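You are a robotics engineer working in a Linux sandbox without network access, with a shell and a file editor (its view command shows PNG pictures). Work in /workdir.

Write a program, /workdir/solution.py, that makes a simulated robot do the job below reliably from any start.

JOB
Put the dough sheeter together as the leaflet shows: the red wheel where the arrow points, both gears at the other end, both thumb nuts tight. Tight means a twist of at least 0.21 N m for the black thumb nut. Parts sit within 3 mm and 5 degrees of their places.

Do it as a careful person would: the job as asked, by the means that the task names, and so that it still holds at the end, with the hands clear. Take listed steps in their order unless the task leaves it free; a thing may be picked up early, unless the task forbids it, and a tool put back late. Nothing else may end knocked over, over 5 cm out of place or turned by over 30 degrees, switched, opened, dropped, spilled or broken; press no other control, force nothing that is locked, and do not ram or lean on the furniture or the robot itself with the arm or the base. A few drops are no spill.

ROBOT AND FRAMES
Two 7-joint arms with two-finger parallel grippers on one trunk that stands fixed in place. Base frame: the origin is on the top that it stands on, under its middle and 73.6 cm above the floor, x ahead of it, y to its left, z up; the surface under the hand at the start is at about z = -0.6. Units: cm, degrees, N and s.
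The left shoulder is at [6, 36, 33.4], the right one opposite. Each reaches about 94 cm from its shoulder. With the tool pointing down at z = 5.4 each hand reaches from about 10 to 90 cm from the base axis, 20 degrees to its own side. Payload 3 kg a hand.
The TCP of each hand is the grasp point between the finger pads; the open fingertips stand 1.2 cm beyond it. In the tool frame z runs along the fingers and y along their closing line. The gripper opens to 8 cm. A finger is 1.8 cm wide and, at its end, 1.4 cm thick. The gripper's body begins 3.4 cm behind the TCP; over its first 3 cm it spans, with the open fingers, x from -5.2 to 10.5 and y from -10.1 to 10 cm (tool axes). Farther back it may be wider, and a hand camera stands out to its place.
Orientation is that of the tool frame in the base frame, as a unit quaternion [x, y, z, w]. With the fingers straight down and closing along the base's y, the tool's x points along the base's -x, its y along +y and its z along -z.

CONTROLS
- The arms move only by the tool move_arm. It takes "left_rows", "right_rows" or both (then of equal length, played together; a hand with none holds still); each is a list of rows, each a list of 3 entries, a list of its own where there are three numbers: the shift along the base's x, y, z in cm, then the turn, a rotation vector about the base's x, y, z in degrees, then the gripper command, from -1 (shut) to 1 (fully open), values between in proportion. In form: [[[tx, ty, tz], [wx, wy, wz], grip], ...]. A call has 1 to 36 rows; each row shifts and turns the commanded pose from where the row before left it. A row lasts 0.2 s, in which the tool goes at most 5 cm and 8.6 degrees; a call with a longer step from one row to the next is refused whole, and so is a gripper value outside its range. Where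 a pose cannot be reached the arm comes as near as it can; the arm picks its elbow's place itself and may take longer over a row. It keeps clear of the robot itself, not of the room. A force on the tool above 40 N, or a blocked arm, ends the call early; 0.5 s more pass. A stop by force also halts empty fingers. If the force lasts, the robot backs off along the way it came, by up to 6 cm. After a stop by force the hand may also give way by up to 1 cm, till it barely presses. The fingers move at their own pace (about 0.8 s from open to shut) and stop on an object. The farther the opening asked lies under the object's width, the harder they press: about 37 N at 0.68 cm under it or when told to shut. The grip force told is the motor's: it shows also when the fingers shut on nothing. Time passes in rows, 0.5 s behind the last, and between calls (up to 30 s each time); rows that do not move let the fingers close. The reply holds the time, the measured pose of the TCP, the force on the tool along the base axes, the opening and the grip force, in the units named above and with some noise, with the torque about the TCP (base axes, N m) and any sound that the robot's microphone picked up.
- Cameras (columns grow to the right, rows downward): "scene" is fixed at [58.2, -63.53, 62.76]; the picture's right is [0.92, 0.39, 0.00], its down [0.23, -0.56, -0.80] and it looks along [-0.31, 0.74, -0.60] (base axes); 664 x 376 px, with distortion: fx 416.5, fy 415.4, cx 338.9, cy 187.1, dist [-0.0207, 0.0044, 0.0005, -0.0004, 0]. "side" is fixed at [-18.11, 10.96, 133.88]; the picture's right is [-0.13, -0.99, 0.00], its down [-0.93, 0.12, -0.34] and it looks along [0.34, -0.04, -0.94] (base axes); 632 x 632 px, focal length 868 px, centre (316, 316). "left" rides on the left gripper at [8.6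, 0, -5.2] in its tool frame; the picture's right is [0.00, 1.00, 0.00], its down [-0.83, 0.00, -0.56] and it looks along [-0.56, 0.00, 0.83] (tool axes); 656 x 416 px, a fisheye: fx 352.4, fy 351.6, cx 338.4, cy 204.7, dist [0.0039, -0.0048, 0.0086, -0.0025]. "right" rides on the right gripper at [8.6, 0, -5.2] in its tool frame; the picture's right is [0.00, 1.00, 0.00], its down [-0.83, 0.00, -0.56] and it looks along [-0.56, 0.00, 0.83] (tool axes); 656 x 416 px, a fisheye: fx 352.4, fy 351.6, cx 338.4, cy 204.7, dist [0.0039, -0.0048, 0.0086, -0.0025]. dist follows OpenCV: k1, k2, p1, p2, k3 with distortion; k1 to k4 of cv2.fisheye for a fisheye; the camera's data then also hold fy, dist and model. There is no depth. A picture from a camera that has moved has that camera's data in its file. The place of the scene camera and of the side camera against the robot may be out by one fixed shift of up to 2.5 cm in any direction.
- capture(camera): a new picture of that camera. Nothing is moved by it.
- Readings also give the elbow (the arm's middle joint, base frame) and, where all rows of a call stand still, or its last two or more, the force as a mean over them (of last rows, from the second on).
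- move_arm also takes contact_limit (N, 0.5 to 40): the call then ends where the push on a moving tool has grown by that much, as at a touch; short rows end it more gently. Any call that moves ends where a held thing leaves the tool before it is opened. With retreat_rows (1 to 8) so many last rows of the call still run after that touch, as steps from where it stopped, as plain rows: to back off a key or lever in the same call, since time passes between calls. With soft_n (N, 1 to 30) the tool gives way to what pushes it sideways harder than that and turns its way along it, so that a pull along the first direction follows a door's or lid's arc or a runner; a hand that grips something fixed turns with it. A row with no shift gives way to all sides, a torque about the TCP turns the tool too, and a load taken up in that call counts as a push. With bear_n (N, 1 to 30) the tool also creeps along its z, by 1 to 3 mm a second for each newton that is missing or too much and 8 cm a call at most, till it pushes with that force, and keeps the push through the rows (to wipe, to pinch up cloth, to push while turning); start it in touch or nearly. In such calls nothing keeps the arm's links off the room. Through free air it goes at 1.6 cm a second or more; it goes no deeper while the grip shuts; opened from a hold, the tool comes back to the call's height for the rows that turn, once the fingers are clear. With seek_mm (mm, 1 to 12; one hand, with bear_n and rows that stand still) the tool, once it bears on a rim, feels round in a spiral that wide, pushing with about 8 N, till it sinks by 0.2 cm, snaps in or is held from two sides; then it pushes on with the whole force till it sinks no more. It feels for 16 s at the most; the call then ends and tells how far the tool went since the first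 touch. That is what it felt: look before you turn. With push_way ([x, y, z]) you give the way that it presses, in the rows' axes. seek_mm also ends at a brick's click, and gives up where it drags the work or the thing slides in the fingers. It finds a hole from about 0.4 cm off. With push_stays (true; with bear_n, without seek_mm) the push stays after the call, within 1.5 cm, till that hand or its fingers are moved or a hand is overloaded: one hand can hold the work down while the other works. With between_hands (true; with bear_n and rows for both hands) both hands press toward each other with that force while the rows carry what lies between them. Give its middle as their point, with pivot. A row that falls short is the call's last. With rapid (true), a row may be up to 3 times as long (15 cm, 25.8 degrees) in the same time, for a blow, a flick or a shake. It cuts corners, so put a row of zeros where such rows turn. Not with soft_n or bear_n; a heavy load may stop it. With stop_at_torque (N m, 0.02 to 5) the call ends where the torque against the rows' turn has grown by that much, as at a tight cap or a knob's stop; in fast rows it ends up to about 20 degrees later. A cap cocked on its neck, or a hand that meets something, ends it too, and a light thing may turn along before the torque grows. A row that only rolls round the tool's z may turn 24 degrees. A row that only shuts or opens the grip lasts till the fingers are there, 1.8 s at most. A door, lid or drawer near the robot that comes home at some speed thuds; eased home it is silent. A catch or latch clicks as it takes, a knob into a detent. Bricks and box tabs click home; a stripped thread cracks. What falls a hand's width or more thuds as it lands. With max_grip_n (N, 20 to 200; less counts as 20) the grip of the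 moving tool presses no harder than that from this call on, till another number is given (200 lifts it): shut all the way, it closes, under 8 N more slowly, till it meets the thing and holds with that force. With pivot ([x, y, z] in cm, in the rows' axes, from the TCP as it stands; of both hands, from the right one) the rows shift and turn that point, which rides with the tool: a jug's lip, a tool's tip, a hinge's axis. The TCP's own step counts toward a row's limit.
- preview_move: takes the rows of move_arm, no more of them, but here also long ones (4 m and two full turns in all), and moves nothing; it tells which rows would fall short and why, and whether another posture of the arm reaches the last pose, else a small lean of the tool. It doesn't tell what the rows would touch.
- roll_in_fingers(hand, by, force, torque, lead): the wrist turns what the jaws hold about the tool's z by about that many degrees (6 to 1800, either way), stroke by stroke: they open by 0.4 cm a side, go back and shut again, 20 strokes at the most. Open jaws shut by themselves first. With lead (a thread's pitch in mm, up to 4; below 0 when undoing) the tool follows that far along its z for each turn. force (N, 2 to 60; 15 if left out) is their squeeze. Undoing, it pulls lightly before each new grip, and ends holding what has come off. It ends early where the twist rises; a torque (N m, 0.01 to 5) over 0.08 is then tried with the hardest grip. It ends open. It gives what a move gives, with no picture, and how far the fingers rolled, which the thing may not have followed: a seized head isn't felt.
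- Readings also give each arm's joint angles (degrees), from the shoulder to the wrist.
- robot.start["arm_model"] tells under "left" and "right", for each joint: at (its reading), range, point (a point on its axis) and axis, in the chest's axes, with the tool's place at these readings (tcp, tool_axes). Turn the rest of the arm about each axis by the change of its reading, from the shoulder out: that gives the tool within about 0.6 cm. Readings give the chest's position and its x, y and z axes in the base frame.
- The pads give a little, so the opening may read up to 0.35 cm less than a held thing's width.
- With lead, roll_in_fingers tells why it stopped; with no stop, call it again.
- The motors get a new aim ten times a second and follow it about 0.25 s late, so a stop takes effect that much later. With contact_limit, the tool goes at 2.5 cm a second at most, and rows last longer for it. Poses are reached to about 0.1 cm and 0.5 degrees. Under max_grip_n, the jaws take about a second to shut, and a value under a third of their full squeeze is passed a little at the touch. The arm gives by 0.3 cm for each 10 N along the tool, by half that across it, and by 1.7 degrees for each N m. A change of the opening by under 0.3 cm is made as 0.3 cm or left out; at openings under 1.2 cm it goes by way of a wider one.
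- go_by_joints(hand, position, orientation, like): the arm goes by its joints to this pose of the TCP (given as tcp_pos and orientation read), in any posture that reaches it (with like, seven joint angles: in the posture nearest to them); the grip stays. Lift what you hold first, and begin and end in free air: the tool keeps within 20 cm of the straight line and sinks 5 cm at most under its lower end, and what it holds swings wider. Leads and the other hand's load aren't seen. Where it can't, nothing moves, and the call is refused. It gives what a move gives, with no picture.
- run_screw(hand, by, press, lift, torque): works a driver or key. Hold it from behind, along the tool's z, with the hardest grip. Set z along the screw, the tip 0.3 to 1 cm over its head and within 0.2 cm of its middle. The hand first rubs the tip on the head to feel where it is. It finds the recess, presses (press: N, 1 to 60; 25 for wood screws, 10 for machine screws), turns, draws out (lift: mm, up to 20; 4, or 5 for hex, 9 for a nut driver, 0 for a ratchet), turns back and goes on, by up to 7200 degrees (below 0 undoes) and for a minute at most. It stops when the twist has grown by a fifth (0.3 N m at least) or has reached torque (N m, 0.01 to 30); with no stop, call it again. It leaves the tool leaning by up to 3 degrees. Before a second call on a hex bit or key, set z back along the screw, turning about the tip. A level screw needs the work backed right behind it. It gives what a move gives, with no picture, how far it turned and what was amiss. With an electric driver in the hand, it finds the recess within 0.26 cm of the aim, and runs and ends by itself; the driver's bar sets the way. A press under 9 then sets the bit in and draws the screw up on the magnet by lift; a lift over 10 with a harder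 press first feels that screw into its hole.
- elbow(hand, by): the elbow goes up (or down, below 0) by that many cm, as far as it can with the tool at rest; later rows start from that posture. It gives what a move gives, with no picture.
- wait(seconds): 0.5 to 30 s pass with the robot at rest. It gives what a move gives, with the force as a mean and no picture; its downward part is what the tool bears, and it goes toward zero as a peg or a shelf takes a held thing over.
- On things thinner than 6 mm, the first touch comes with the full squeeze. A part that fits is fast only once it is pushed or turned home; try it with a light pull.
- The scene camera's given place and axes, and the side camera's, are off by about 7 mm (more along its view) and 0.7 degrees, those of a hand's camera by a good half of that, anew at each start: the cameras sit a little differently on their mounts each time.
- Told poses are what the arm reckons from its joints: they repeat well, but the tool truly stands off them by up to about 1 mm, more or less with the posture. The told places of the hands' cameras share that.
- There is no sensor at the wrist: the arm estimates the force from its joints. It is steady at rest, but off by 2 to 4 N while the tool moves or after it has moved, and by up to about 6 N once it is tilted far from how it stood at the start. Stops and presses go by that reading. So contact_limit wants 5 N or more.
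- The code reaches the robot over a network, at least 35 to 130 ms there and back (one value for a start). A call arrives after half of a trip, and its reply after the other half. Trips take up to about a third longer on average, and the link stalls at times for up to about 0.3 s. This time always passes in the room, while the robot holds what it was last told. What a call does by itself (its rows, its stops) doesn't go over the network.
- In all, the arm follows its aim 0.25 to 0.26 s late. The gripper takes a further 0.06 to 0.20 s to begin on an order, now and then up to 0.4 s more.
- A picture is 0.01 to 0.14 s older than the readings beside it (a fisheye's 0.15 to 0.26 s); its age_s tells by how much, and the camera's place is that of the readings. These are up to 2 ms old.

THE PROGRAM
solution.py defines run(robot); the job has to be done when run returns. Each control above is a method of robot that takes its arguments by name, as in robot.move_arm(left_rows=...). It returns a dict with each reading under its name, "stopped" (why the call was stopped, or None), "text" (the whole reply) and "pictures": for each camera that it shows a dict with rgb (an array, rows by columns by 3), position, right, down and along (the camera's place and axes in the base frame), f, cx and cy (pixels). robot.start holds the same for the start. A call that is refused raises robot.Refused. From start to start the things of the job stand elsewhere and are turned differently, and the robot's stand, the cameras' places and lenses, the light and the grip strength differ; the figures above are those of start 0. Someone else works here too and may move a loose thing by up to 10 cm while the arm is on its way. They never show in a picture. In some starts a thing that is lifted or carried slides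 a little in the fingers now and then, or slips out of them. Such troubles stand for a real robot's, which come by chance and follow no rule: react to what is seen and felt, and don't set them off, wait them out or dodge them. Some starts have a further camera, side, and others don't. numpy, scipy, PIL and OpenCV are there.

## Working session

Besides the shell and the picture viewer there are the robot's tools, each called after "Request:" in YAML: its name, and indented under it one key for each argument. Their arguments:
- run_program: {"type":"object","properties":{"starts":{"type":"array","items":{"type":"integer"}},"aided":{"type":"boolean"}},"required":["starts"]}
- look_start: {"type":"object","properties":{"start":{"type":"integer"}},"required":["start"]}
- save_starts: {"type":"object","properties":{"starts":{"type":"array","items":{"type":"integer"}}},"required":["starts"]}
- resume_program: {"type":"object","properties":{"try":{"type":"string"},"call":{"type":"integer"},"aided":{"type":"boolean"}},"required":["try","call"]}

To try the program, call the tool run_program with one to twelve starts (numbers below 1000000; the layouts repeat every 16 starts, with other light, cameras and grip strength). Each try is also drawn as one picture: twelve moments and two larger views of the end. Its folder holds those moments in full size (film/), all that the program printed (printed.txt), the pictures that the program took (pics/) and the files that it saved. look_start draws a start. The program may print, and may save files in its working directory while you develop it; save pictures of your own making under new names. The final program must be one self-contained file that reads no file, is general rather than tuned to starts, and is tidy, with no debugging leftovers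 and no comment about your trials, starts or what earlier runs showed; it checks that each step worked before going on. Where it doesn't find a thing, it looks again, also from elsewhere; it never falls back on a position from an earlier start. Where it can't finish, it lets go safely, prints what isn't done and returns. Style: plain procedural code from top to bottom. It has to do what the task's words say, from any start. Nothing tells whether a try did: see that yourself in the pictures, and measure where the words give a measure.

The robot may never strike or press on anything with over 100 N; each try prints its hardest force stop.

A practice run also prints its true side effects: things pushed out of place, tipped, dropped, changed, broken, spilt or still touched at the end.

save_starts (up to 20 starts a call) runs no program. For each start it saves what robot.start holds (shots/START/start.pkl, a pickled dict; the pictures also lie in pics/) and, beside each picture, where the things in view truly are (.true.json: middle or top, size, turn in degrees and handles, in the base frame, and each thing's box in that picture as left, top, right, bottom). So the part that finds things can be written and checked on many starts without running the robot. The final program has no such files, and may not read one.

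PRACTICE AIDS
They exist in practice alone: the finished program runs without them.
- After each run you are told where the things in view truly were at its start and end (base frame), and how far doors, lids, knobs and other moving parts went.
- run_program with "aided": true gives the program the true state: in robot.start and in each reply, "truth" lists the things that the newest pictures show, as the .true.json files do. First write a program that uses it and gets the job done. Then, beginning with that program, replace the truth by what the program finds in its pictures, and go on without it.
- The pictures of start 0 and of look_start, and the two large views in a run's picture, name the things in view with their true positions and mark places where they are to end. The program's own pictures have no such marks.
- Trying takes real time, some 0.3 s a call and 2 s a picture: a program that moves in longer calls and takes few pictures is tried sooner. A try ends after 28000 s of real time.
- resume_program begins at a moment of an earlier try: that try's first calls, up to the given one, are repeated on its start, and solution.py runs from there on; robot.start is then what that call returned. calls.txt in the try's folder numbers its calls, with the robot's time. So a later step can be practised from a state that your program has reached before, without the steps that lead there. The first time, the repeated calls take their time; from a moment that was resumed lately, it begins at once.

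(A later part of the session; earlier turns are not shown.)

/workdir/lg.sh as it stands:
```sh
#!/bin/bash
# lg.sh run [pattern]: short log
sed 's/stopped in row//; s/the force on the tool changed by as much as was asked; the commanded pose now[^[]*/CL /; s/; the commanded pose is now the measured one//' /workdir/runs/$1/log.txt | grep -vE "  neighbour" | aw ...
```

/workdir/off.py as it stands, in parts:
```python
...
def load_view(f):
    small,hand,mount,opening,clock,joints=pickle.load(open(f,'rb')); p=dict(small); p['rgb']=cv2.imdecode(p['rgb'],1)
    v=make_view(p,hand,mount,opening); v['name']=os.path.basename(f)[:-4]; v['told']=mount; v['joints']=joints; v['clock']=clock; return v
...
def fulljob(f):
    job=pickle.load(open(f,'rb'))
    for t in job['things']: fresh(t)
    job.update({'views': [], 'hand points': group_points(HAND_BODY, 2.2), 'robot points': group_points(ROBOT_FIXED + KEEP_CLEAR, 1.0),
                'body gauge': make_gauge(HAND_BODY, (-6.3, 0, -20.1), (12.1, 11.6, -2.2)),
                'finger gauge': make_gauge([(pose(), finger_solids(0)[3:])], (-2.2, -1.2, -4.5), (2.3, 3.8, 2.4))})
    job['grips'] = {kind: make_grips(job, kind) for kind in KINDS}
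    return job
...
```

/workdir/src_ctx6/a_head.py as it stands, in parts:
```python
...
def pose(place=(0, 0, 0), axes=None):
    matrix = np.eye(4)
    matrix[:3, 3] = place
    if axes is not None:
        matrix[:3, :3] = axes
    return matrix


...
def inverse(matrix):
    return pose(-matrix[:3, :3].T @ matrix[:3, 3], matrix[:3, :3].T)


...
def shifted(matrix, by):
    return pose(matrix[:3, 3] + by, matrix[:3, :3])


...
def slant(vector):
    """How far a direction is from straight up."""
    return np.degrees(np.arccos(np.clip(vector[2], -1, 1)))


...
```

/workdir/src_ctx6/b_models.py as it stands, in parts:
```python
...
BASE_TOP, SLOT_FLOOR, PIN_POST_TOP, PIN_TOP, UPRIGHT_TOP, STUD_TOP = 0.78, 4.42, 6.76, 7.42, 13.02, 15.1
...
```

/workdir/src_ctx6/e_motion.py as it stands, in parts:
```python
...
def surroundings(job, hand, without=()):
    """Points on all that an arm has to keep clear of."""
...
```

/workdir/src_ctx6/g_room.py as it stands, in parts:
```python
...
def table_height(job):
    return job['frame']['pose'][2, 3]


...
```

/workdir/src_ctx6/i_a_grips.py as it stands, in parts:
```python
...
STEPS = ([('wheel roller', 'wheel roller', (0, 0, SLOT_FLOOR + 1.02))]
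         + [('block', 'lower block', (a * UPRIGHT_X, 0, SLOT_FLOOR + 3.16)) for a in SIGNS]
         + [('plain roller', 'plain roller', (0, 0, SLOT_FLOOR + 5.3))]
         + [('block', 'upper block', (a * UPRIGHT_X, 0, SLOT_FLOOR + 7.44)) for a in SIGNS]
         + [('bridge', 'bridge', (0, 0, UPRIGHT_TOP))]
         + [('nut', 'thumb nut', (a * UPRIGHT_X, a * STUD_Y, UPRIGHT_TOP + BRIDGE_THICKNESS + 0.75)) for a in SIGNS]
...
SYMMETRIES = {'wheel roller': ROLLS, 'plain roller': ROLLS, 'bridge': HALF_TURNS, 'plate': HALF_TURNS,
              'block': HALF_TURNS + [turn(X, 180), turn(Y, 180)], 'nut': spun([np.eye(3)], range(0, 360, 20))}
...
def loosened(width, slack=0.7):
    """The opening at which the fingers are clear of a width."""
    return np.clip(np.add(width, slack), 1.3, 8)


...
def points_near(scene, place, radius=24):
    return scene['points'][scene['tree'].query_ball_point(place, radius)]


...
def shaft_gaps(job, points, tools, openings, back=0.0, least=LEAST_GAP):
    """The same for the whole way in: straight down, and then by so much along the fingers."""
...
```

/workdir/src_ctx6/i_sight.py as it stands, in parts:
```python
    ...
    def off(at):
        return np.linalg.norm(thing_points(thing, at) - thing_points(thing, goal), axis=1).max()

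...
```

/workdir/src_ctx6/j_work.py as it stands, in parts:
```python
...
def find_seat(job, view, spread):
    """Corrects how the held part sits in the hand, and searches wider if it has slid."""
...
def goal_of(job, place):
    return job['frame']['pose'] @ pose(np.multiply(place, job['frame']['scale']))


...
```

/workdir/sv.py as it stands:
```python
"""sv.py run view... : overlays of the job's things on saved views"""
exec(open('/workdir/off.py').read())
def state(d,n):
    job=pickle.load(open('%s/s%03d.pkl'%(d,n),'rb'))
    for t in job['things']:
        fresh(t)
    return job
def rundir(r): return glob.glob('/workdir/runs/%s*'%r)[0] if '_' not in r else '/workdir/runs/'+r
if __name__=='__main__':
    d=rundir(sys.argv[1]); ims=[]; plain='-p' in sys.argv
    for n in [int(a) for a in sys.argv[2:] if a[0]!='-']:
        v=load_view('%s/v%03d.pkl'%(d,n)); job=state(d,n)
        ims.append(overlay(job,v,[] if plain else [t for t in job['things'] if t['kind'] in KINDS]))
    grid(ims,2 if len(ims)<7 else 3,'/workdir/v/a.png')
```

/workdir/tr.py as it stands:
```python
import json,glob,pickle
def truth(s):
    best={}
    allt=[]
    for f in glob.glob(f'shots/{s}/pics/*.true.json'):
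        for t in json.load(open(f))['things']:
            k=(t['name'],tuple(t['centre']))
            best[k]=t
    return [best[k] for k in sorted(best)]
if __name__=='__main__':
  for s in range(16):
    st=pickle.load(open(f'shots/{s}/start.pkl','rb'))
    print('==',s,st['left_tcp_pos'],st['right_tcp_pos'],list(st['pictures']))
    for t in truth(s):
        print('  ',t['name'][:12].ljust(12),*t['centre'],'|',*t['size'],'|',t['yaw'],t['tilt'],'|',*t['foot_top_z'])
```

```bash
cd /workdir && ./lg.sh 020_start11 . 220 | grep -v "no route" | sed -n 58,75p; echo; ./lg.sh 020_start10 . 200 | grep -vE "no route|arrow|candidate|still there|lifted|frame v|push" | sed -n 1,150p
```

```text
[ 413  105] refused left [  22.57    5.47    6.88  138.08  -61.73   14.39 -191.29] it found no way there; nothing moved
[ 420  105]   ! creep glide left  11 (left hand): CL [  5.13 -17.71   3.17] off [0.05 0.03 0.4 ] 0.2 F [-1.7, 2.3, -5.0] w 3.87
[ 420  105] laid [  6.36 -18.41   3.02] [0.05 0.03 0.1 ]
[ 423  105] == checkpoint 5 step 0 clock 314.9 held False
[ 524  172] inspect wheel roller ['v048', 'v049', 'v050'] 0.33 [  5.17 -21.03   3.42] [-1.18 -2.62  0.41] [0.08 0.   1.  ]
[ 538  184] no plan wheel roller
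[ 543  184] == checkpoint 6 step 0 clock 381.9 held False
[ 571  198] inspect wheel roller ['v051', 'v052'] 0.36 [  5.08 -21.27   2.93] [-0.09 -0.24 -0.49] [0.04 0.   1.  ]
[ 583  210] no plan wheel roller
[ 588  210] == checkpoint 7 step 0 clock 418.5 held False
[ 597  211] inspect wheel roller ['v053', 'v054'] 0.37 [  5.05 -21.29   3.2 ] [-0.03 -0.02  0.27] [0.05 0.   1.  ]
[ 609  222] no plan wheel roller
[ 614  222] == checkpoint 8 step 0 clock 442.3 held False
[ 633  231] inspect wheel roller ['v055', 'v056'] 0.47 [  5.15 -21.25   3.01] [ 0.09  0.04 -0.18] [0.03 0.   1.  ]
[ 645  242] no plan wheel roller
[ 650  242] == checkpoint 9 step 0 clock 471.7 held False
[ 671  254] inspect wheel roller ['v057', 'v058'] 0.5 [  5.07 -21.15   3.09] [-0.07  0.1   0.08] [0.04 0.   1.  ]
[ 685  266] no plan wheel roller

[  74    8] near [33.71 15.63 -0.86] -94.13397898208424 1.060985598782923 [array([ 0.21, -0.27,  0.14]), array([0.4 , 0.08, 0.54])]
[ 351   68] == checkpoint 1 step 0 clock 265.6 held False
[ 353   68] crowding [('bridge', array([44.37, 22.26, -0.11])), ('block', array([34.42,  5.  ,  1.16]))]
[ 359   69] inspect bridge ['v061', 'v062'] 0.59 [44.31 22.2  -0.22] [-0.06 -0.06 -0.11] [0.06 0.08 0.99]
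[ 360   69] plan bridge left shift 8.7 tilt 6 [0.   0.   2.41] 8.0 13.5 0
[ 371   69] take left True [-0.01 -0.01 -0.06]
[ 373   69] closed 7.47 7.13 [0.4, 0.6, -1.1] 19.7
[ 379   69] seat v065 0.61 [ 0.07 -0.04 -0.1 ] [-0.05 -0.13 -0.28]
[ 390   69]   ! creep glide left  10 (left hand): CL [62.1  49.02  1.41] off [ 0.04 -0.02  0.32] 0.2 F [1.2, 1.5, -2.7] w 7.47
[ 390   69] laid [62.   49.   -0.86] [ 0.04 -0.02  0.02]
[ 393   70] == checkpoint 2 step 0 clock 316.6 held False
[ 393   70] crowding [('block', array([34.42,  5.  ,  1.16]))]
[ 400   71] inspect block ['v066', 'v067'] 0.59 [34.33  5.11  1.14] [-0.09  0.11 -0.02] [ 0. -0.  1.]
[ 423   81] cramped 1.44 1.0 0.72 [123.9 -34.7  -3.1  -0.4  -0.    1.5   7.2]
[ 423   81] cramped 1.43 1.0 0.7 [119.8 -31.7  -9.7  -0.3  -0.1   1.3   7.7]
[ 423   81] plan block right shift -1.4 tilt 35 [-1.15  0.05  0.99] 7.2 18.0 0
[ 438   81] take right True [ 0.04 -0.01 -0.  ]
[ 439   81] closed 2.96 2.76 [-0.8, -1.3, -0.8] 20.1
[ 445   81] seat v074 0.47 [-0.05  0.05 -0.01] [-1.12  1.13 -3.79]
[ 446   81] refused right [ 53.41  28.88 -20.   134.44  71.35 -10.64 -31.96] it found no way there; nothing moved
[ 450   81]   ! creep glide right  14 (right hand): CL [34.87  4.12 14.07] off [-0.05  0.19 10.26] 0.2 F [-4.9, -2.4, -0.9] w 2.96
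[ 457   81] laid [34.39  4.94  1.12] [-0.04  0.06 -0.07]
[ 461   81] == checkpoint 3 step 0 clock 397.2 held False
[ 462   82] crowding [('block', array([34.39,  4.94,  1.12]))]
[ 470   83] inspect block ['v075', 'v076'] 0.63 [34.22  5.17  1.18] [-0.17  0.23  0.05] [ 0. -0.  1.]
[ 479   89] cramped 1.37 0.85 0.67 [251.4  13.9 -12.    0.8  -0.9   1.3   7.4]
[ 479   89] cramped 1.34 0.77 0.7 [ 72.3 -30.7   5.8  -0.7  -1.    1.1   7.5]
[ 479   89] plan block right shift -1.3 tilt 31 [-0.83  0.8   0.6 ] 7.5 16.5 0
[ 492   89] take right True [-0.16  0.16 -0.02]
[ 493   89] closed 2.41 2.76 [-0.6, -3.8, 2.3] 19.4
[ 499   89] seat doubtful 0.31
[ 500   90] seat v079 0.31 [ 0.15 -0.3   0.05] [-0.22  9.2   6.48]
[ 501   90] refused right [ 54.7   30.94 -20.   136.91  58.85 -17.13  -9.5 ] it found no way there; nothing moved
[ 507   90]   ! creep glide right  29 (right hand): CL [33.04  4.31  5.18] off [ 0.12 -0.04  1.61] 0.0 F [-1.9, -1.2, -1.6] w 2.41
[ 511   90] laid [34.12  5.22  1.18] [-0.09 -0.13 -0.18]
[ 514   90] == checkpoint 4 step 0 clock 457.9 held False
[ 514   91] crowding [('block', array([34.12,  5.22,  1.18]))]
[ 526   92] inspect block ['v080', 'v081', 'v082'] 0.58 [33.01  5.36  1.44] [-1.11  0.14  0.26] [-0.01 -0.59  0.81]
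[ 527   93] plan block right shift 16.0 tilt 36 [0.   0.   1.15] 4.4 16.5 0
[ 538   93] take right True [ 0.03 -0.   -0.02]
[ 538   93] closed 2.41 2.4 [-0.3, -1.8, 0.8] 19.4
[ 543   93] seat v085 0.6 [ 0.12  0.04 -0.13] [-0.15  0.43 -0.35]
[ 554   93]   ! creep glide right  10 (right hand): CL [19.94 -1.16  1.35] off [-0.02 -0.01  0.34] 0.2 F [-1.3, 0.3, 1.4] w 2.41
[ 554   93] laid [20.  -1.   0.3] [-0.02 -0.01  0.04]
[ 556   93] == checkpoint 5 step 0 clock 517.3 held False
[ 558   94] crowding []
[ 558   94] == checkpoint 6 step 0 clock 519.4 held False
[ 568   94] inspect wheel roller ['v086', 'v087'] 0.61 [ 15.68 -16.73   2.11] [0.06 0.1  0.21] [0.09 0.   1.  ]
[ 568   95] plan wheel roller left exact 7.9 tilt 15 [-0.8  0.   0. ] 6.2 7.5 0
[ 576   95] take left True [-0.02  0.03  0.03]
[ 578   95] closed 4.22 4.24 [2.2, -0.8, -1.2] 20.1
[ 582   95] seat v090 0.58 [-0.01  0.03 -0.03] [ 0.08 -0.03  0.35]
[ 586   95] put in wheel roller height 16.5 entry 9.21 short 0 tilt 10 [ 32.89 -28.21   0.   167.7   14.83  36.45 -72.53]
[ 587   95] seat v091 0.58 [ 0. -0. -0.] [-0.    0.11 -0.04]
[ 594   95] seat v092 0.56 [-0.   -0.02 -0.02] [ 0.04 -0.19  0.22]
[ 620   96] seated ['v094', 'v095'] 0.62 [ 0.04 -0.03  0.11] 0.17
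[ 620   96] == checkpoint 7 step 1 clock 595.0 held False
[ 631   97] inspect block ['v096', 'v097'] 0.54 [15.44 21.48  0.14] [-0.07 -0.1  -0.08] [ 0. -0.  1.]
[ 634   98] plan block right exact 19.9 tilt 30 [ 0.   -0.42  0.74] 4.4 22.5 0
[ 639   99] refused right [  77.83    5.99    0.    136.19  -40.9    11.39 -126.59] it found no way there; nothing moved
[ 639   99] == checkpoint 8 step 1 clock 621.9 held False
[ 648  100] inspect block ['v098', 'v099'] 0.51 [46.4  50.65  0.23] [-0.19 -0.21 -0.08] [-1. -0.  0.]
[ 649  101] plan block left shift 47.3 tilt 0 [-1.4 -0.   0. ] 4.3 7.5 0
[ 656  101] take left True [-0.    0.08 -0.01]
[ 657  101] closed 2.31 2.33 [3.0, 2.3, -1.5] 19.9
[ 661  101] seat v102 0.48 [ 0.21  0.04 -0.2 ] [-0.85 -0.17 -0.23]
[ 668  102]   ! creep glide left  10 (left hand): CL [52.07 55.22  1.65] off [0.03 0.01 0.43] 0.1 F [4.3, 1.7, -0.9] w 2.31
[ 668  102] laid [52.   55.    0.34] [0.03 0.01 0.13]
[ 670  102] == checkpoint 9 step 1 clock 667.6 held False
[ 679  103] inspect block ['v103', 'v104'] 0.57 [15.47 21.53  0.1 ] [ 0.03  0.05 -0.04] [0. 0. 1.]
[ 681  105] plan block right exact 40.1 tilt 30 [ 0.   -0.42  0.74] 4.4 22.5 0
[ 686  105] refused right [  77.82    6.11    0.    136.06  -41.11   11.48 -126.24] it found no way there; nothing moved
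[ 687  105] == checkpoint 10 step 1 clock 692.8 held False
[ 694  106] inspect block ['v105', 'v106'] 0.61 [32.37 60.75  0.33] [-0.08 -0.22  0.05] [0. 0. 1.]
[ 695  107] plan block left exact 8.6 tilt 10 [-0.    0.15  0.84] 4.4 7.5 0
[ 702  107] take left True [-0.01 -0.03 -0.03]
[ 703  107] closed 2.41 2.4 [5.0, 0.9, -1.5] 20.2
[ 707  107] seat v109 0.56 [ 0.03  0.04 -0.03] [-0.22 -0.17  0.16]
[ 711  107] put in block height 12.0 entry 6.94 short 2.6999999999999997 tilt 10 [  22.74  -24.28    0.    163.71    3.82   49.98 -163.96]
[ 712  107] seat v110 0.62 [ 0.    0.01 -0.01] [-0.1  -0.43 -0.12]
[ 716  107] seat v111 0.59 [ 0.  0. -0.] [-0.08 -0.03 -0.18]
[ 730  108] seated ['v113', 'v114'] 0.52 [-0.09 -0.08  0.05] 0.17
[ 731  108] == checkpoint 11 step 2 clock 750.6 held False
[ 740  109] inspect block ['v115', 'v116'] 0.48 [15.43 21.52  0.14] [-0.04 -0.    0.04] [0. 0. 1.]
[ 742  111] plan block right exact 60.0 tilt 30 [ 0.   -0.42  0.74] 4.4 22.5 0
[ 747  111] refused right [  77.89    6.05    0.    136.03  -41.24   11.67 -125.86] it found no way there; nothing moved
[ 748  111] == checkpoint 12 step 2 clock 774.6 held False
[ 753  112] inspect block ['v117', 'v118'] 0.63 [19.99 -1.11  0.19] [-0.01 -0.11 -0.12] [0. 0. 1.]
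[ 754  113] plan block right exact 8.9 tilt 10 [-0.    0.15  0.84] 4.4 9.0 0
[ 762  113] take right True [0.03 0.03 0.02]
[ 763  113] closed 2.41 2.4 [-0.7, -0.5, 0.4] 20.1
[ 767  113] seat v121 0.57 [ 0.06  0.03 -0.15] [0.02 0.02 0.06]
[ 772  113] put in block height 12.0 entry 6.94 short 2.6999999999999997 tilt 10 [ 59.78   4.36   0.   136.08 -15.24  36.13  75.92]
[ 773  113] seat v122 0.64 [ 0.01  0.   -0.01] [ 0.   -0.1  -0.04]
[ 777  113] seat v123 0.63 [ 0.01  0.   -0.01] [-0.07 -0.19 -0.04]
[ 793  113] seated ['v125', 'v126'] 0.58 [0.05 0.09 0.02] 0.13
[ 794  113] == checkpoint 13 step 3 clock 832.8 held False
[ 800  114] inspect plain roller ['v127', 'v128'] 0.5 [ 40.81 -17.88   4.29] [-0.01  0.01 -0.06] [0. 0. 1.]
[ 801  115] plan plain roller right exact 4.4 tilt 5 [0. 0. 0.] 6.2 7.5 0
[ 809  115] take right True [-0.05  0.03  0.03]
[ 810  115] closed 4.24 4.24 [-1.5, 0.4, -0.5] 19.9
[ 815  115] seat v131 0.6 [ 0.03  0.04 -0.13] [ 0.02 -0.3  -0.12]
[ 819  115] put in plain roller height 10.5 entry 4.67 short 0 tilt 5 [ 62.23  18.03   0.   114.15  -2.74  52.82 -21.75]
[ 820  115] seat v132 0.62 [ 0.01  0.   -0.01] [ 0.    0.08 -0.04]
[ 825  115] seat v133 0.69 [ 0.   -0.   -0.01] [-0.   -0.04  0.02]
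[ 846  115] seated ['v135', 'v136'] 0.44 [-0.06  0.09 -0.05] 0.13
[ 847  115] == checkpoint 14 step 4 clock 893.0 held False
[ 855  116] inspect block ['v137', 'v138'] 0.54 [52.07 55.16  0.33] [ 0.07  0.16 -0.01] [-1.  0.  0.]
[ 856  117] plan block left shift 23.5 tilt 30 [0.87 0.   0.5 ] 5.0 7.5 0
[ 865  117] take left True [-0.05 -0.   -0.05]
[ 866  117] closed 2.96 2.97 [1.5, 2.6, -1.3] 19.9
[ 870  117] seat v141 0.71 [ 0.23  0.04 -0.15] [ 0.09 -1.8   0.28]
[ 881  118]   ! creep glide left  10 (left hand): CL [51.28 55.06  1.02] off [-0.02  0.02  0.42] 0.2 F [1.6, 0.9, -2.0] w 2.96
[ 881  118] laid [52.   55.    0.49] [-0.02  0.02  0.12]
[ 884  118] == checkpoint 15 step 4 clock 938.1 held False
[ 895  119] inspect block ['v142', 'v143'] 0.55 [15.48 21.51  0.2 ] [ 0.05 -0.01  0.06] [0. 0. 1.]
[ 896  120] plan block right shift 3.7 tilt 0 [0.   0.   0.55] 5.0 22.5 0
[ 910  120] take right True [ 0.08  0.02 -0.03]
[ 911  120] closed 2.96 2.97 [-2.1, -1.7, -0.7] 20.2
[ 919  120] seat v146 0.58 [ 0.11  0.04 -0.14] [ 0.02  0.67 -0.13]
[ 931  120]   ! creep glide right  10 (right hand): CL [ 56.2  -19.04   0.71] off [ 0.02 -0.    0.33] 0.2 F [-2.1, 0.1, -0.6] w 2.96
[ 931  120] laid [ 56.  -19.    0.3] [ 0.02 -0.    0.03]
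[ 933  120] == checkpoint 16 step 4 clock 1000.7 held False
[ 940  121] inspect block ['v147', 'v148'] 0.54 [51.72 55.17  0.21] [-0.28  0.17 -0.27] [-0.  0. -1.]
[ 940  121] plan block left exact 9.5 tilt 0 [0.   0.   1.15] 4.4 7.5 0
[ 947  122] take left True [0.03 0.05 0.01]
[ 948  122] closed 2.41 2.4 [2.7, -0.2, -0.5] 19.7
[ 952  122] seat v151 0.61 [ 0.1   0.05 -0.12] [-0.1   0.23 -0.29]
[ 958  122] laid [52.  55.   0.3] [ 0.05 -0.    0.04]
[ 961  122] == checkpoint 17 step 4 clock 1037.1 held False
[ 966  122] inspect block ['v152', 'v153'] 0.53 [51.97 55.01  0.19] [-0.03  0.01 -0.11] [-0.  0.  1.]
[ 967  123] plan block left exact 9.5 tilt 0 [0.   0.   1.15] 4.4 7.5 0
[ 975  123] take left True [-0.04  0.02  0.02]
[ 976  123] closed 2.41 2.4 [2.6, 1.9, -1.6] 20.1
[ 980  123] seat v156 0.61 [ 0.06  0.05 -0.14] [-0.21 -0.57 -0.19]
[ 986  123]   ! creep glide left  10 (left hand): CL [52.06 55.01  1.36] off [ 0.01 -0.01  0.33] 0.2 F [3.8, -1.5, 0.1] w 2.41
[ 986  123] laid [52.  55.   0.3] [ 0.01 -0.01  0.03]
[ 989  123] == checkpoint 18 step 4 clock 1070.5 held False
[ 994  124] inspect block ['v157', 'v158'] 0.61 [52.08 54.95  0.2 ] [ 0.08 -0.05 -0.1 ] [-0.  0.  1.]
[ 994  124] plan block left exact 13.5 tilt 0 [0.   0.   1.15] 4.4 7.5 0
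[1002  124] take left True [-0.03  0.01 -0.07]
[1003  124] closed 2.41 2.4 [2.4, -1.5, -1.4] 19.7
[1007  124] seat v161 0.63 [ 0.15  0.05 -0.1 ] [-0.09 -0.34 -0.26]
[1013  124] laid [52.  55.   0.3] [0.02 0.01 0.01]
[1016  124] == checkpoint 19 step 4 clock 1103.8 held False
[1023  125] inspect block ['v162', 'v163'] 0.56 [ 56.07 -19.09   0.18] [ 0.07 -0.09 -0.12] [-0. -0.  1.]
[1023  125] plan block right exact 9.5 tilt 0 [0.   0.   1.15] 4.4 7.5 0
[1033  125] take right True [-0.   -0.01  0.01]
[1034  125] closed 2.41 2.4 [-1.9, -1.7, 0.2] 20.6
[1038  125] seat v166 0.65 [ 0.1   0.04 -0.15] [ 0.17 -0.13 -0.08]
```

```bash
cd /workdir && export OMP_NUM_THREADS=1 && ./lg.sh 020_start10 . 200 | grep -vE "no route|arrow|still there|lifted|frame v|push|take |closed|bear|seat v" | sed -n '/checkpoint 20 /,$p' | cut -c1-170 | head -150
```

```text
[1047  125] == checkpoint 20 step 4 clock 1145.1 held False
[1055  126] inspect block ['v167', 'v168'] 0.59 [51.96 55.04  0.32] [-0.04  0.04  0.02] [-0.  0.  1.]
[1055  127] plan block left exact 13.5 tilt 0 [0.   0.   1.15] 4.4 7.5 0
[1078  127]   ! creep glide left  10 (left hand): CL [52.09 55.06  1.42] off [0.04 0.03 0.35] 0.2 F [3.7, 0.5, -2.3] w 2.41
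[1078  127] laid [52.  55.   0.3] [0.04 0.03 0.05]
[1080  127] == checkpoint 21 step 4 clock 1187.7 held False
[1086  128] inspect block ['v172', 'v173'] 0.64 [ 56.13 -18.95   0.33] [0.13 0.05 0.03] [-0.  0.  1.]
[1087  128] plan block left exact 9.5 tilt 0 [0.   0.   1.15] 4.4 7.5 0
[1110  129] put in block height 7.5 entry 2.4 short 0.3 tilt 0 [ 24.17 -30.6    0.   170.01  -0.11  40.6   19.81]
[1127  129] seated ['v180', 'v181'] 0.52 [-0.03  0.02 -0.07] 0.12
[1128  129] == checkpoint 22 step 5 clock 1249.7 held False
[1133  130] inspect block ['v182', 'v183'] 0.61 [52.09 55.19  0.36] [0.09 0.19 0.05] [-0. -0.  1.]
[1133  130] plan block left exact 14.5 tilt 0 [0.   0.   1.15] 4.4 7.5 0
[1149  131] put in block height 7.5 entry 2.4 short 0.3 tilt 0 [ 46.03 -14.71   0.   156.44  -0.31  38.15  41.92]
[1168  131] seated ['v190', 'v191'] 0.56 [ 0.03 -0.01 -0.07] 0.11
[1168  131] == checkpoint 23 step 6 clock 1299.5 held False
[1177  132] inspect bridge ['v192', 'v193'] 0.6 [62.05 49.05 -0.91] [ 0.05  0.05 -0.04] [ 0. -0.  1.]
[1178  132] plan bridge left exact 4.4 tilt 0 [-0.    0.    2.76] 3.5 7.5 0
[1195  133] put in bridge height 4.5 entry 2.21 short 0 tilt 0 [ 36.39 -23.24   0.   164.64  -0.12  38.45 -57.61]
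[1215  133] seated ['v200', 'v201'] 0.56 [-0.07  0.02 -0.02] 0.17
[1215  133] == checkpoint 24 step 7 clock 1358.8 held False
[1221  134] inspect nut ['v202', 'v203'] 0.52 [36.14 41.8   0.95] [-0.13  0.03  0.06] [-0.  0.  1.]
[1225  138] plan nut left shift 2.9 tilt 0 [0.   0.   0.86] 5.0 7.5 0
[1257  138]   ! creep glide left  11 (left hand): CL [42.01 60.97  0.84] off [-0.    0.04  0.37] 0.2 F [3.1, 0.2, -0.7] w 3.06
[1257  138] laid [42.   61.   -0.07] [-0.    0.04  0.07]
[1259  138] == checkpoint 25 step 7 clock 1404.9 held False
[1265  139] inspect nut ['v207', 'v208'] 0.63 [36.2  55.33  0.36] [-0.02 -0.11 -0.01] [-0.1  -0.6   0.79]
[1265  140] plan nut left shift 8.7 tilt 13 [0.5  0.   0.97] 5.0 7.5 0
[1292  140]   ! creep glide left  10 (left hand): CL [34.03 60.25  0.95] off [-0.01 -0.02  0.5 ] 0.3 F [3.7, -0.3, -0.5] w 3.07
[1292  140] laid [34.   61.    0.04] [-0.01 -0.02  0.2 ]
[1294  140] == checkpoint 26 step 7 clock 1442.3 held False
[1300  141] inspect nut ['v212', 'v213'] 0.6 [33.99 60.97 -0.03] [-0.01 -0.03 -0.07] [-0.  0.  1.]
[1303  144] plan nut left shift 2.3 tilt 0 [0.   0.   0.86] 5.0 7.5 0
[1325  144]   ! creep glide left  10 (left hand): CL [34.02 61.06  0.81] off [-0.03  0.05  0.33] 0.2 F [4.1, 0.9, -1.4] w 3.15
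[1325  144] laid [34.   61.   -0.07] [-0.03  0.05  0.03]
[1327  144] == checkpoint 27 step 7 clock 1481.3 held False
[1333  145] inspect nut ['v217', 'v218'] 0.63 [42.03 61.05 -0.11] [ 0.03  0.05 -0.04] [-0. -0.  1.]
[1336  148] plan nut left shift 2.6 tilt 0 [0.   0.   0.86] 5.0 7.5 0
[1359  148]   ! creep glide left  10 (left hand): CL [42.02 61.03  0.74] off [-0.    0.06  0.3 ] 0.2 F [3.0, 1.1, -0.7] w 3.15
[1359  148] laid [42.   61.   -0.07] [-0.    0.06 -0.  ]
[1361  148] == checkpoint 28 step 7 clock 1520.6 held False
[1367  149] inspect nut ['v222', 'v223'] 0.65 [34.01 61.07 -0.08] [ 0.01  0.07 -0.01] [-0.  0.  1.]
[1370  152] plan nut left shift 2.5 tilt 0 [0.   0.   0.86] 5.0 7.5 0
[1389  152]   ! creep glide left  10 (left hand): CL [33.93 61.07  0.71] off [-0.01  0.01  0.3 ] 0.3 F [5.7, 0.6, -0.3] w 3.11
[1389  152] laid [34.   61.   -0.07] [-0.01  0.01 -0.  ]
[1391  152] == checkpoint 29 step 7 clock 1558.3 held False
[1395  153] inspect nut ['v227', 'v228'] 0.62 [41.96 61.01 -0.04] [-0.04  0.01  0.03] [0. 0. 1.]
[1399  156] plan nut left shift 2.3 tilt 0 [0.   0.   0.86] 5.0 7.5 0
[1422  156]   ! creep glide left  10 (left hand): CL [42.03 60.98  0.79] off [-0.01 -0.02  0.33] 0.2 F [5.1, 0.5, -2.0] w 3.11
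[1422  156] laid [42.   61.   -0.07] [-0.01 -0.02  0.03]
[1424  156] == checkpoint 30 step 7 clock 1597.8 held False
[1429  157] inspect nut ['v232', 'v233'] 0.62 [33.93 61.07 -0.11] [-0.07  0.07 -0.04] [-0.  0.  1.]
[1430  158] plan nut left exact 5.4 tilt 0 [0.   0.   1.16] 5.0 7.5 0
[1451  158] put in nut height 4.5 entry 1.38 short 0 tilt 0 [  74.92  -57.19  -60.    169.13  -54.57   63.17 -129.83]
[1461  158]   ! start_thread glide left  7 (left hand): CL [32.17 23.43 17.1 ] off [-0.04 -0.08  0.74] 0.1 F [3.3, -1.1, -1.6] w 3.06
[1461  158] touch [ 0.04 -0.11  1.46]
[1520  159] rolled 720.0 None v239 0.43 0.59 [-0.01 -0.04  0.67] [ 56.4 -31.6 -41.4 173.5 -34.6  37.    2.4]
[1553  159] rolled 720.0 None v240 0.42 0.62 [-0.01 -0.04  0.41] [ 56.  -31.1 -40.5 173.7 -35.6  36.5   3.2]
[1587  159] rolled 720.0 None v241 0.16 0.54 [ 0.01 -0.06  0.12] [ 56.8 -30.9 -41.5 173.4 -34.6  36.8   1.5]
[1607  159]   ! put_in run_down left the twist at the wrist rose to the torque asked for [32.02 23.44 15.6 ] off [0. 0. 0.] 0.0 F [5.6, -0.3, 0.0] w 4.84
[1608  159] rolled 85.0 the twist at the wrist rose to the torque asked for v242 0.09 0.58 [ 0.02 -0.07  0.08] [ 48.8 -28.1 -31.6 174.6 -27.1  32.9   8.2]
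[1621  159] twists -0.11 [0.28 0.26 0.32 0.3  0.35 0.27 0.45 0.35 0.44 0.32 0.38]
[1626  159] seated ['v243', 'v244'] 0.61 [-0.02 -0.03 -0.01] 0.07
[1627  159] == checkpoint 31 step 8 clock 1867.7 held False
[1633  160] inspect nut ['v245', 'v246'] 0.6 [41.99 60.94 -0.1 ] [-0.01 -0.06 -0.03] [-0.  0.  1.]
[1633  160] plan nut left exact 4.9 tilt 0 [0.   0.   0.86] 5.0 7.5 0
[1649  160] put in nut height 4.5 entry 1.38 short 0 tilt 0 [  43.77  -11.12    0.    153.53    0.29   37.79 -170.59]
[1658  161]   ! start_thread glide left  6 (left hand): CL [35.42  7.76 16.82] off [-0.07 -0.03  0.74] 0.4 F [3.5, 0.9, -0.9] w 3.15
[1658  161] touch [ 0.09 -0.08  1.46]
[1711  161] rolled 720.0 None v252 0 0.25 [ 0.06 -0.03  0.19] [  33.1   -4.    11.2  154.6    2.    29.8 -151.2]
[1733  161] twists -0.04 [ 0.05  0.11  0.06  0.19  0.19  0.14  0.1   0.07  0.1   0.23  0.09  0.   -0.01  0.07 -0.03 -0.03  0.01  0.05  0.08  0.1   0.08  0.07  0.08  0.1 ]
[1779  161] rolled 720.0 None v253 0 0.57 [-0.01 -0.05  0.42] [  33.    -3.9   11.2  154.8    1.5   29.4 -174.6]
[1826  161] rolled 720.0 None v254 0.17 0.55 [-0.04 -0.01  0.09] [  34.3   -4.9    9.9  155.     1.5   29.6 -174.8]
[1898  161] rolled 426.0 None v255 0 0.52 [ 0.01 -0.    0.1 ] [ 27.9  -4.5  16.5 154.9   1.9  29.6 -73.6]
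[1914  161]   ! put_in run_down left the twist at the wrist rose to the torque asked for [35.35  7.84 15.66] off [0. 0. 0.] 0.0 F [3.4, -0.6, -2.6] w 4.76
[1915  161] rolled 1.0 the twist at the wrist rose to the torque asked for v256 0.1 0.53 [ 0.04 -0.03  0.09] [ 28.   -4.9  16.3 154.9   2.4  29.9 -75.3]
[1923  161] twists -0.06 [0.49 0.37 0.44]
[1931  161] seated ['v257', 'v258'] 0.52 [ 0.   -0.03  0.05] 0.12
[1932  161] == checkpoint 32 step 9 clock 2201.8 held False
[1939  162] inspect plate ['v259', 'v260'] 0.69 [13.97  8.08 -0.89] [0.04 0.03 0.12] [-0.  0.  1.]
[1940  162] plan plate right exact 9.3 tilt 10 [5.75 0.16 2.58] 2.5 13.5 0
[1961  163] put in plate height 12.0 entry 0.7 short 0 tilt 10 [ 71.4   18.87   0.   112.93 -13.28  46.39 -95.18]
[1986  163] seated ['v267', 'v268'] 0.75 [0.08 0.07 0.01] 0.18
[1986  163] == checkpoint 33 step 10 clock 2262.7 held False
[2000  164] inspect plate ['v269', 'v270', 'v271'] 0.4 [51.77 42.12 -0.9 ] [-0.03 -0.02 -0.02] [-0.  0.  1.]
[2000  165] plan plate left exact 8.0 tilt 10 [ 5.75 -2.07  2.58] 2.5 7.5 0
[2005  165] == checkpoint 34 step 10 clock 2286.9 held False
[2013  166] inspect plate ['v273', 'v274', 'v275'] 0.29 [51.82 42.15 -0.94] [ 0.05  0.03 -0.04] [ 0. -0.  1.]
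[2026  168] candidate plate [51.81 42.18 -0.88] 0.5 0
[2027  168] == checkpoint 35 step 10 clock 2312.5 held False
[2035  168] inspect plate ['v280', 'v281', 'v282'] 0.23 [51.83 42.14 -0.87] [ 0.03 -0.04  0.01] [0. 0. 1.]
[2050  170] candidate plate [51.77 42.16 -0.89] 0.41 0
[2078  172] candidate plate [51.8  42.16 -0.91] 0.4 0
[2115  175] candidate plate [51.8  42.16 -0.91] 0.4 0
[2116  175] == checkpoint 36 step 10 clock 2412.5 held False
[2126  176] inspect plate ['v307', 'v308', 'v309'] 0.24 [51.78 42.16 -0.94] [-0.02 -0.   -0.03] [-0.  0.  1.]
[2139  178] candidate plate [51.77 42.16 -0.88] 0.29 0
[2167  180] candidate plate [51.76 42.13 -0.88] 0.3 0
[2203  183] candidate plate [51.76 42.13 -0.88] 0.3 0
[2204  183] == checkpoint 37 step 10 clock 2518.2 held False
[2215  184] inspect plate ['v334', 'v335', 'v336'] 0.22 [51.85 42.13 -0.85] [ 0.09 -0.    0.03] [0. 0. 1.]
[2229  185] candidate plate [51.8  42.17 -0.88] 0.23 0
[2259  188] candidate plate [51.8  42.18 -0.88] 0.25 0
[2296  191] candidate plate [51.8  42.18 -0.88] 0.25 0
[2297  191] == checkpoint 38 step 10 clock 2630.2 held False
[2308  192] inspect plate ['v361', 'v362', 'v363'] 0.4 [51.82 42.15 -0.86] [ 0.03 -0.03  0.02] [-0.  0.  1.]
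[2309  193] plan plate left exact 8.8 tilt 10 [ 5.75 -2.07  2.58] 2.5 7.5 0
[2326  193] put in plate height 12.0 entry 0.7 short 0 tilt 9 [ 21.63 -10.23   0.   148.82   3.87  50.    14.64]
[2352  194] seated ['v370', 'v371'] 0.66 [-0.01 -0.01  0.06] 0.07
[2373  195] last look bridge 0.51 [-0.05  0.02  0.02] 1.0
[2374  195] last look plate 0.64 [0.03 0.05 0.14] 0.6738330873871042
[2374  195] last look block 0.44 [-0.1   0.05 -0.02] 0.24995183887656677
[2374  195] last look block 0.55 [-0.05  0.21  0.45] None
[2379  196] seated ['v378', 'v379'] 0.51 [ 0.    0.03 -0.12] 0.18
[2379  196] last look block 0.52 [-0.11  0.11  0.11] None
[2379  196] last look block 0.58 [ 0.01  0.   -0.05] None
[2379  196] last look nut 0.6 [-0.01 -0.01  0.07] 0.9345729444173775
[2379  196] last look nut 0.59 [ 0.01 -0.03  0.08] 0.9122265557946438
[2380  196] last look wheel roller 0.58 [-0.   -0.01  0.02] 0.7438484126385548
[2380  196] last look plain roller 0.58 [ 0.02  0.02 -0.05] 0.36392310012143453
[2380  196] last look plate 0.69 [0.   0.   0.08] 0.6402540159741569
```

```bash
cd /workdir && export OMP_NUM_THREADS=1 && cat > t32.py <<'E'
exec(open('/workdir/off.py').read())
job=fulljob('runs/020_start10/s151.pkl')
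held=job['held']; hand,thing=held['hand'],held['thing']
v=load_view('runs/020_start10/v151.pkl')
goal=goal_of(job,STEPS[4][2])
scene=surroundings(job,hand)
def show():
    pts=points_near(scene,goal[:3,3])
    for sym in SYMMETRIES['block']:
        tool=goal@pose(axes=sym)@inverse(held['seat'])
        if slant(-tool[:3,2])<45:
            print([shaft_gaps(job,pts,[shifted(tool,Z*s)],loosened(held['opening']),least=-1)[0].round(2) for s in np.arange(0,1.3,0.15)])
show(); find_seat(job,v,(0.05, 0.1, 0.05, 0.5, 1, 0.5)); show()
print(UPRIGHT_TOP * thing['scale'] + table_height(job) - goal[2, 3])
E
python3 t32.py
```

```text
[np.float64(-0.1), np.float64(0.1), np.float64(0.2), np.float64(0.4), np.float64(0.5), np.float64(0.7), np.float64(0.73), np.float64(0.73), np.float64(0.79)]
[np.float64(-0.1), np.float64(0.1), np.float64(0.2), np.float64(0.4), np.float64(0.5), np.float64(0.7), np.float64(0.73), np.float64(0.73), np.float64(0.79)]
seat v151 0.61 [ 0.1   0.05 -0.12] [-0.1   0.23 -0.29]
[np.float64(-0.2), np.float64(-0.1), np.float64(0.1), np.float64(0.2), np.float64(0.4), np.float64(0.5), np.float64(0.7), np.float64(0.71), np.float64(0.71)]
[np.float64(-0.2), np.float64(-0.1), np.float64(0.1), np.float64(0.2), np.float64(0.4), np.float64(0.5), np.float64(0.7), np.float64(0.71), np.float64(0.71)]
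1.234925232417254
```

```bash
cd /workdir && export OMP_NUM_THREADS=1 && python3 sv.py 020_start10 272 273 274 275 280 281 -p
```

```text
(no output)
```

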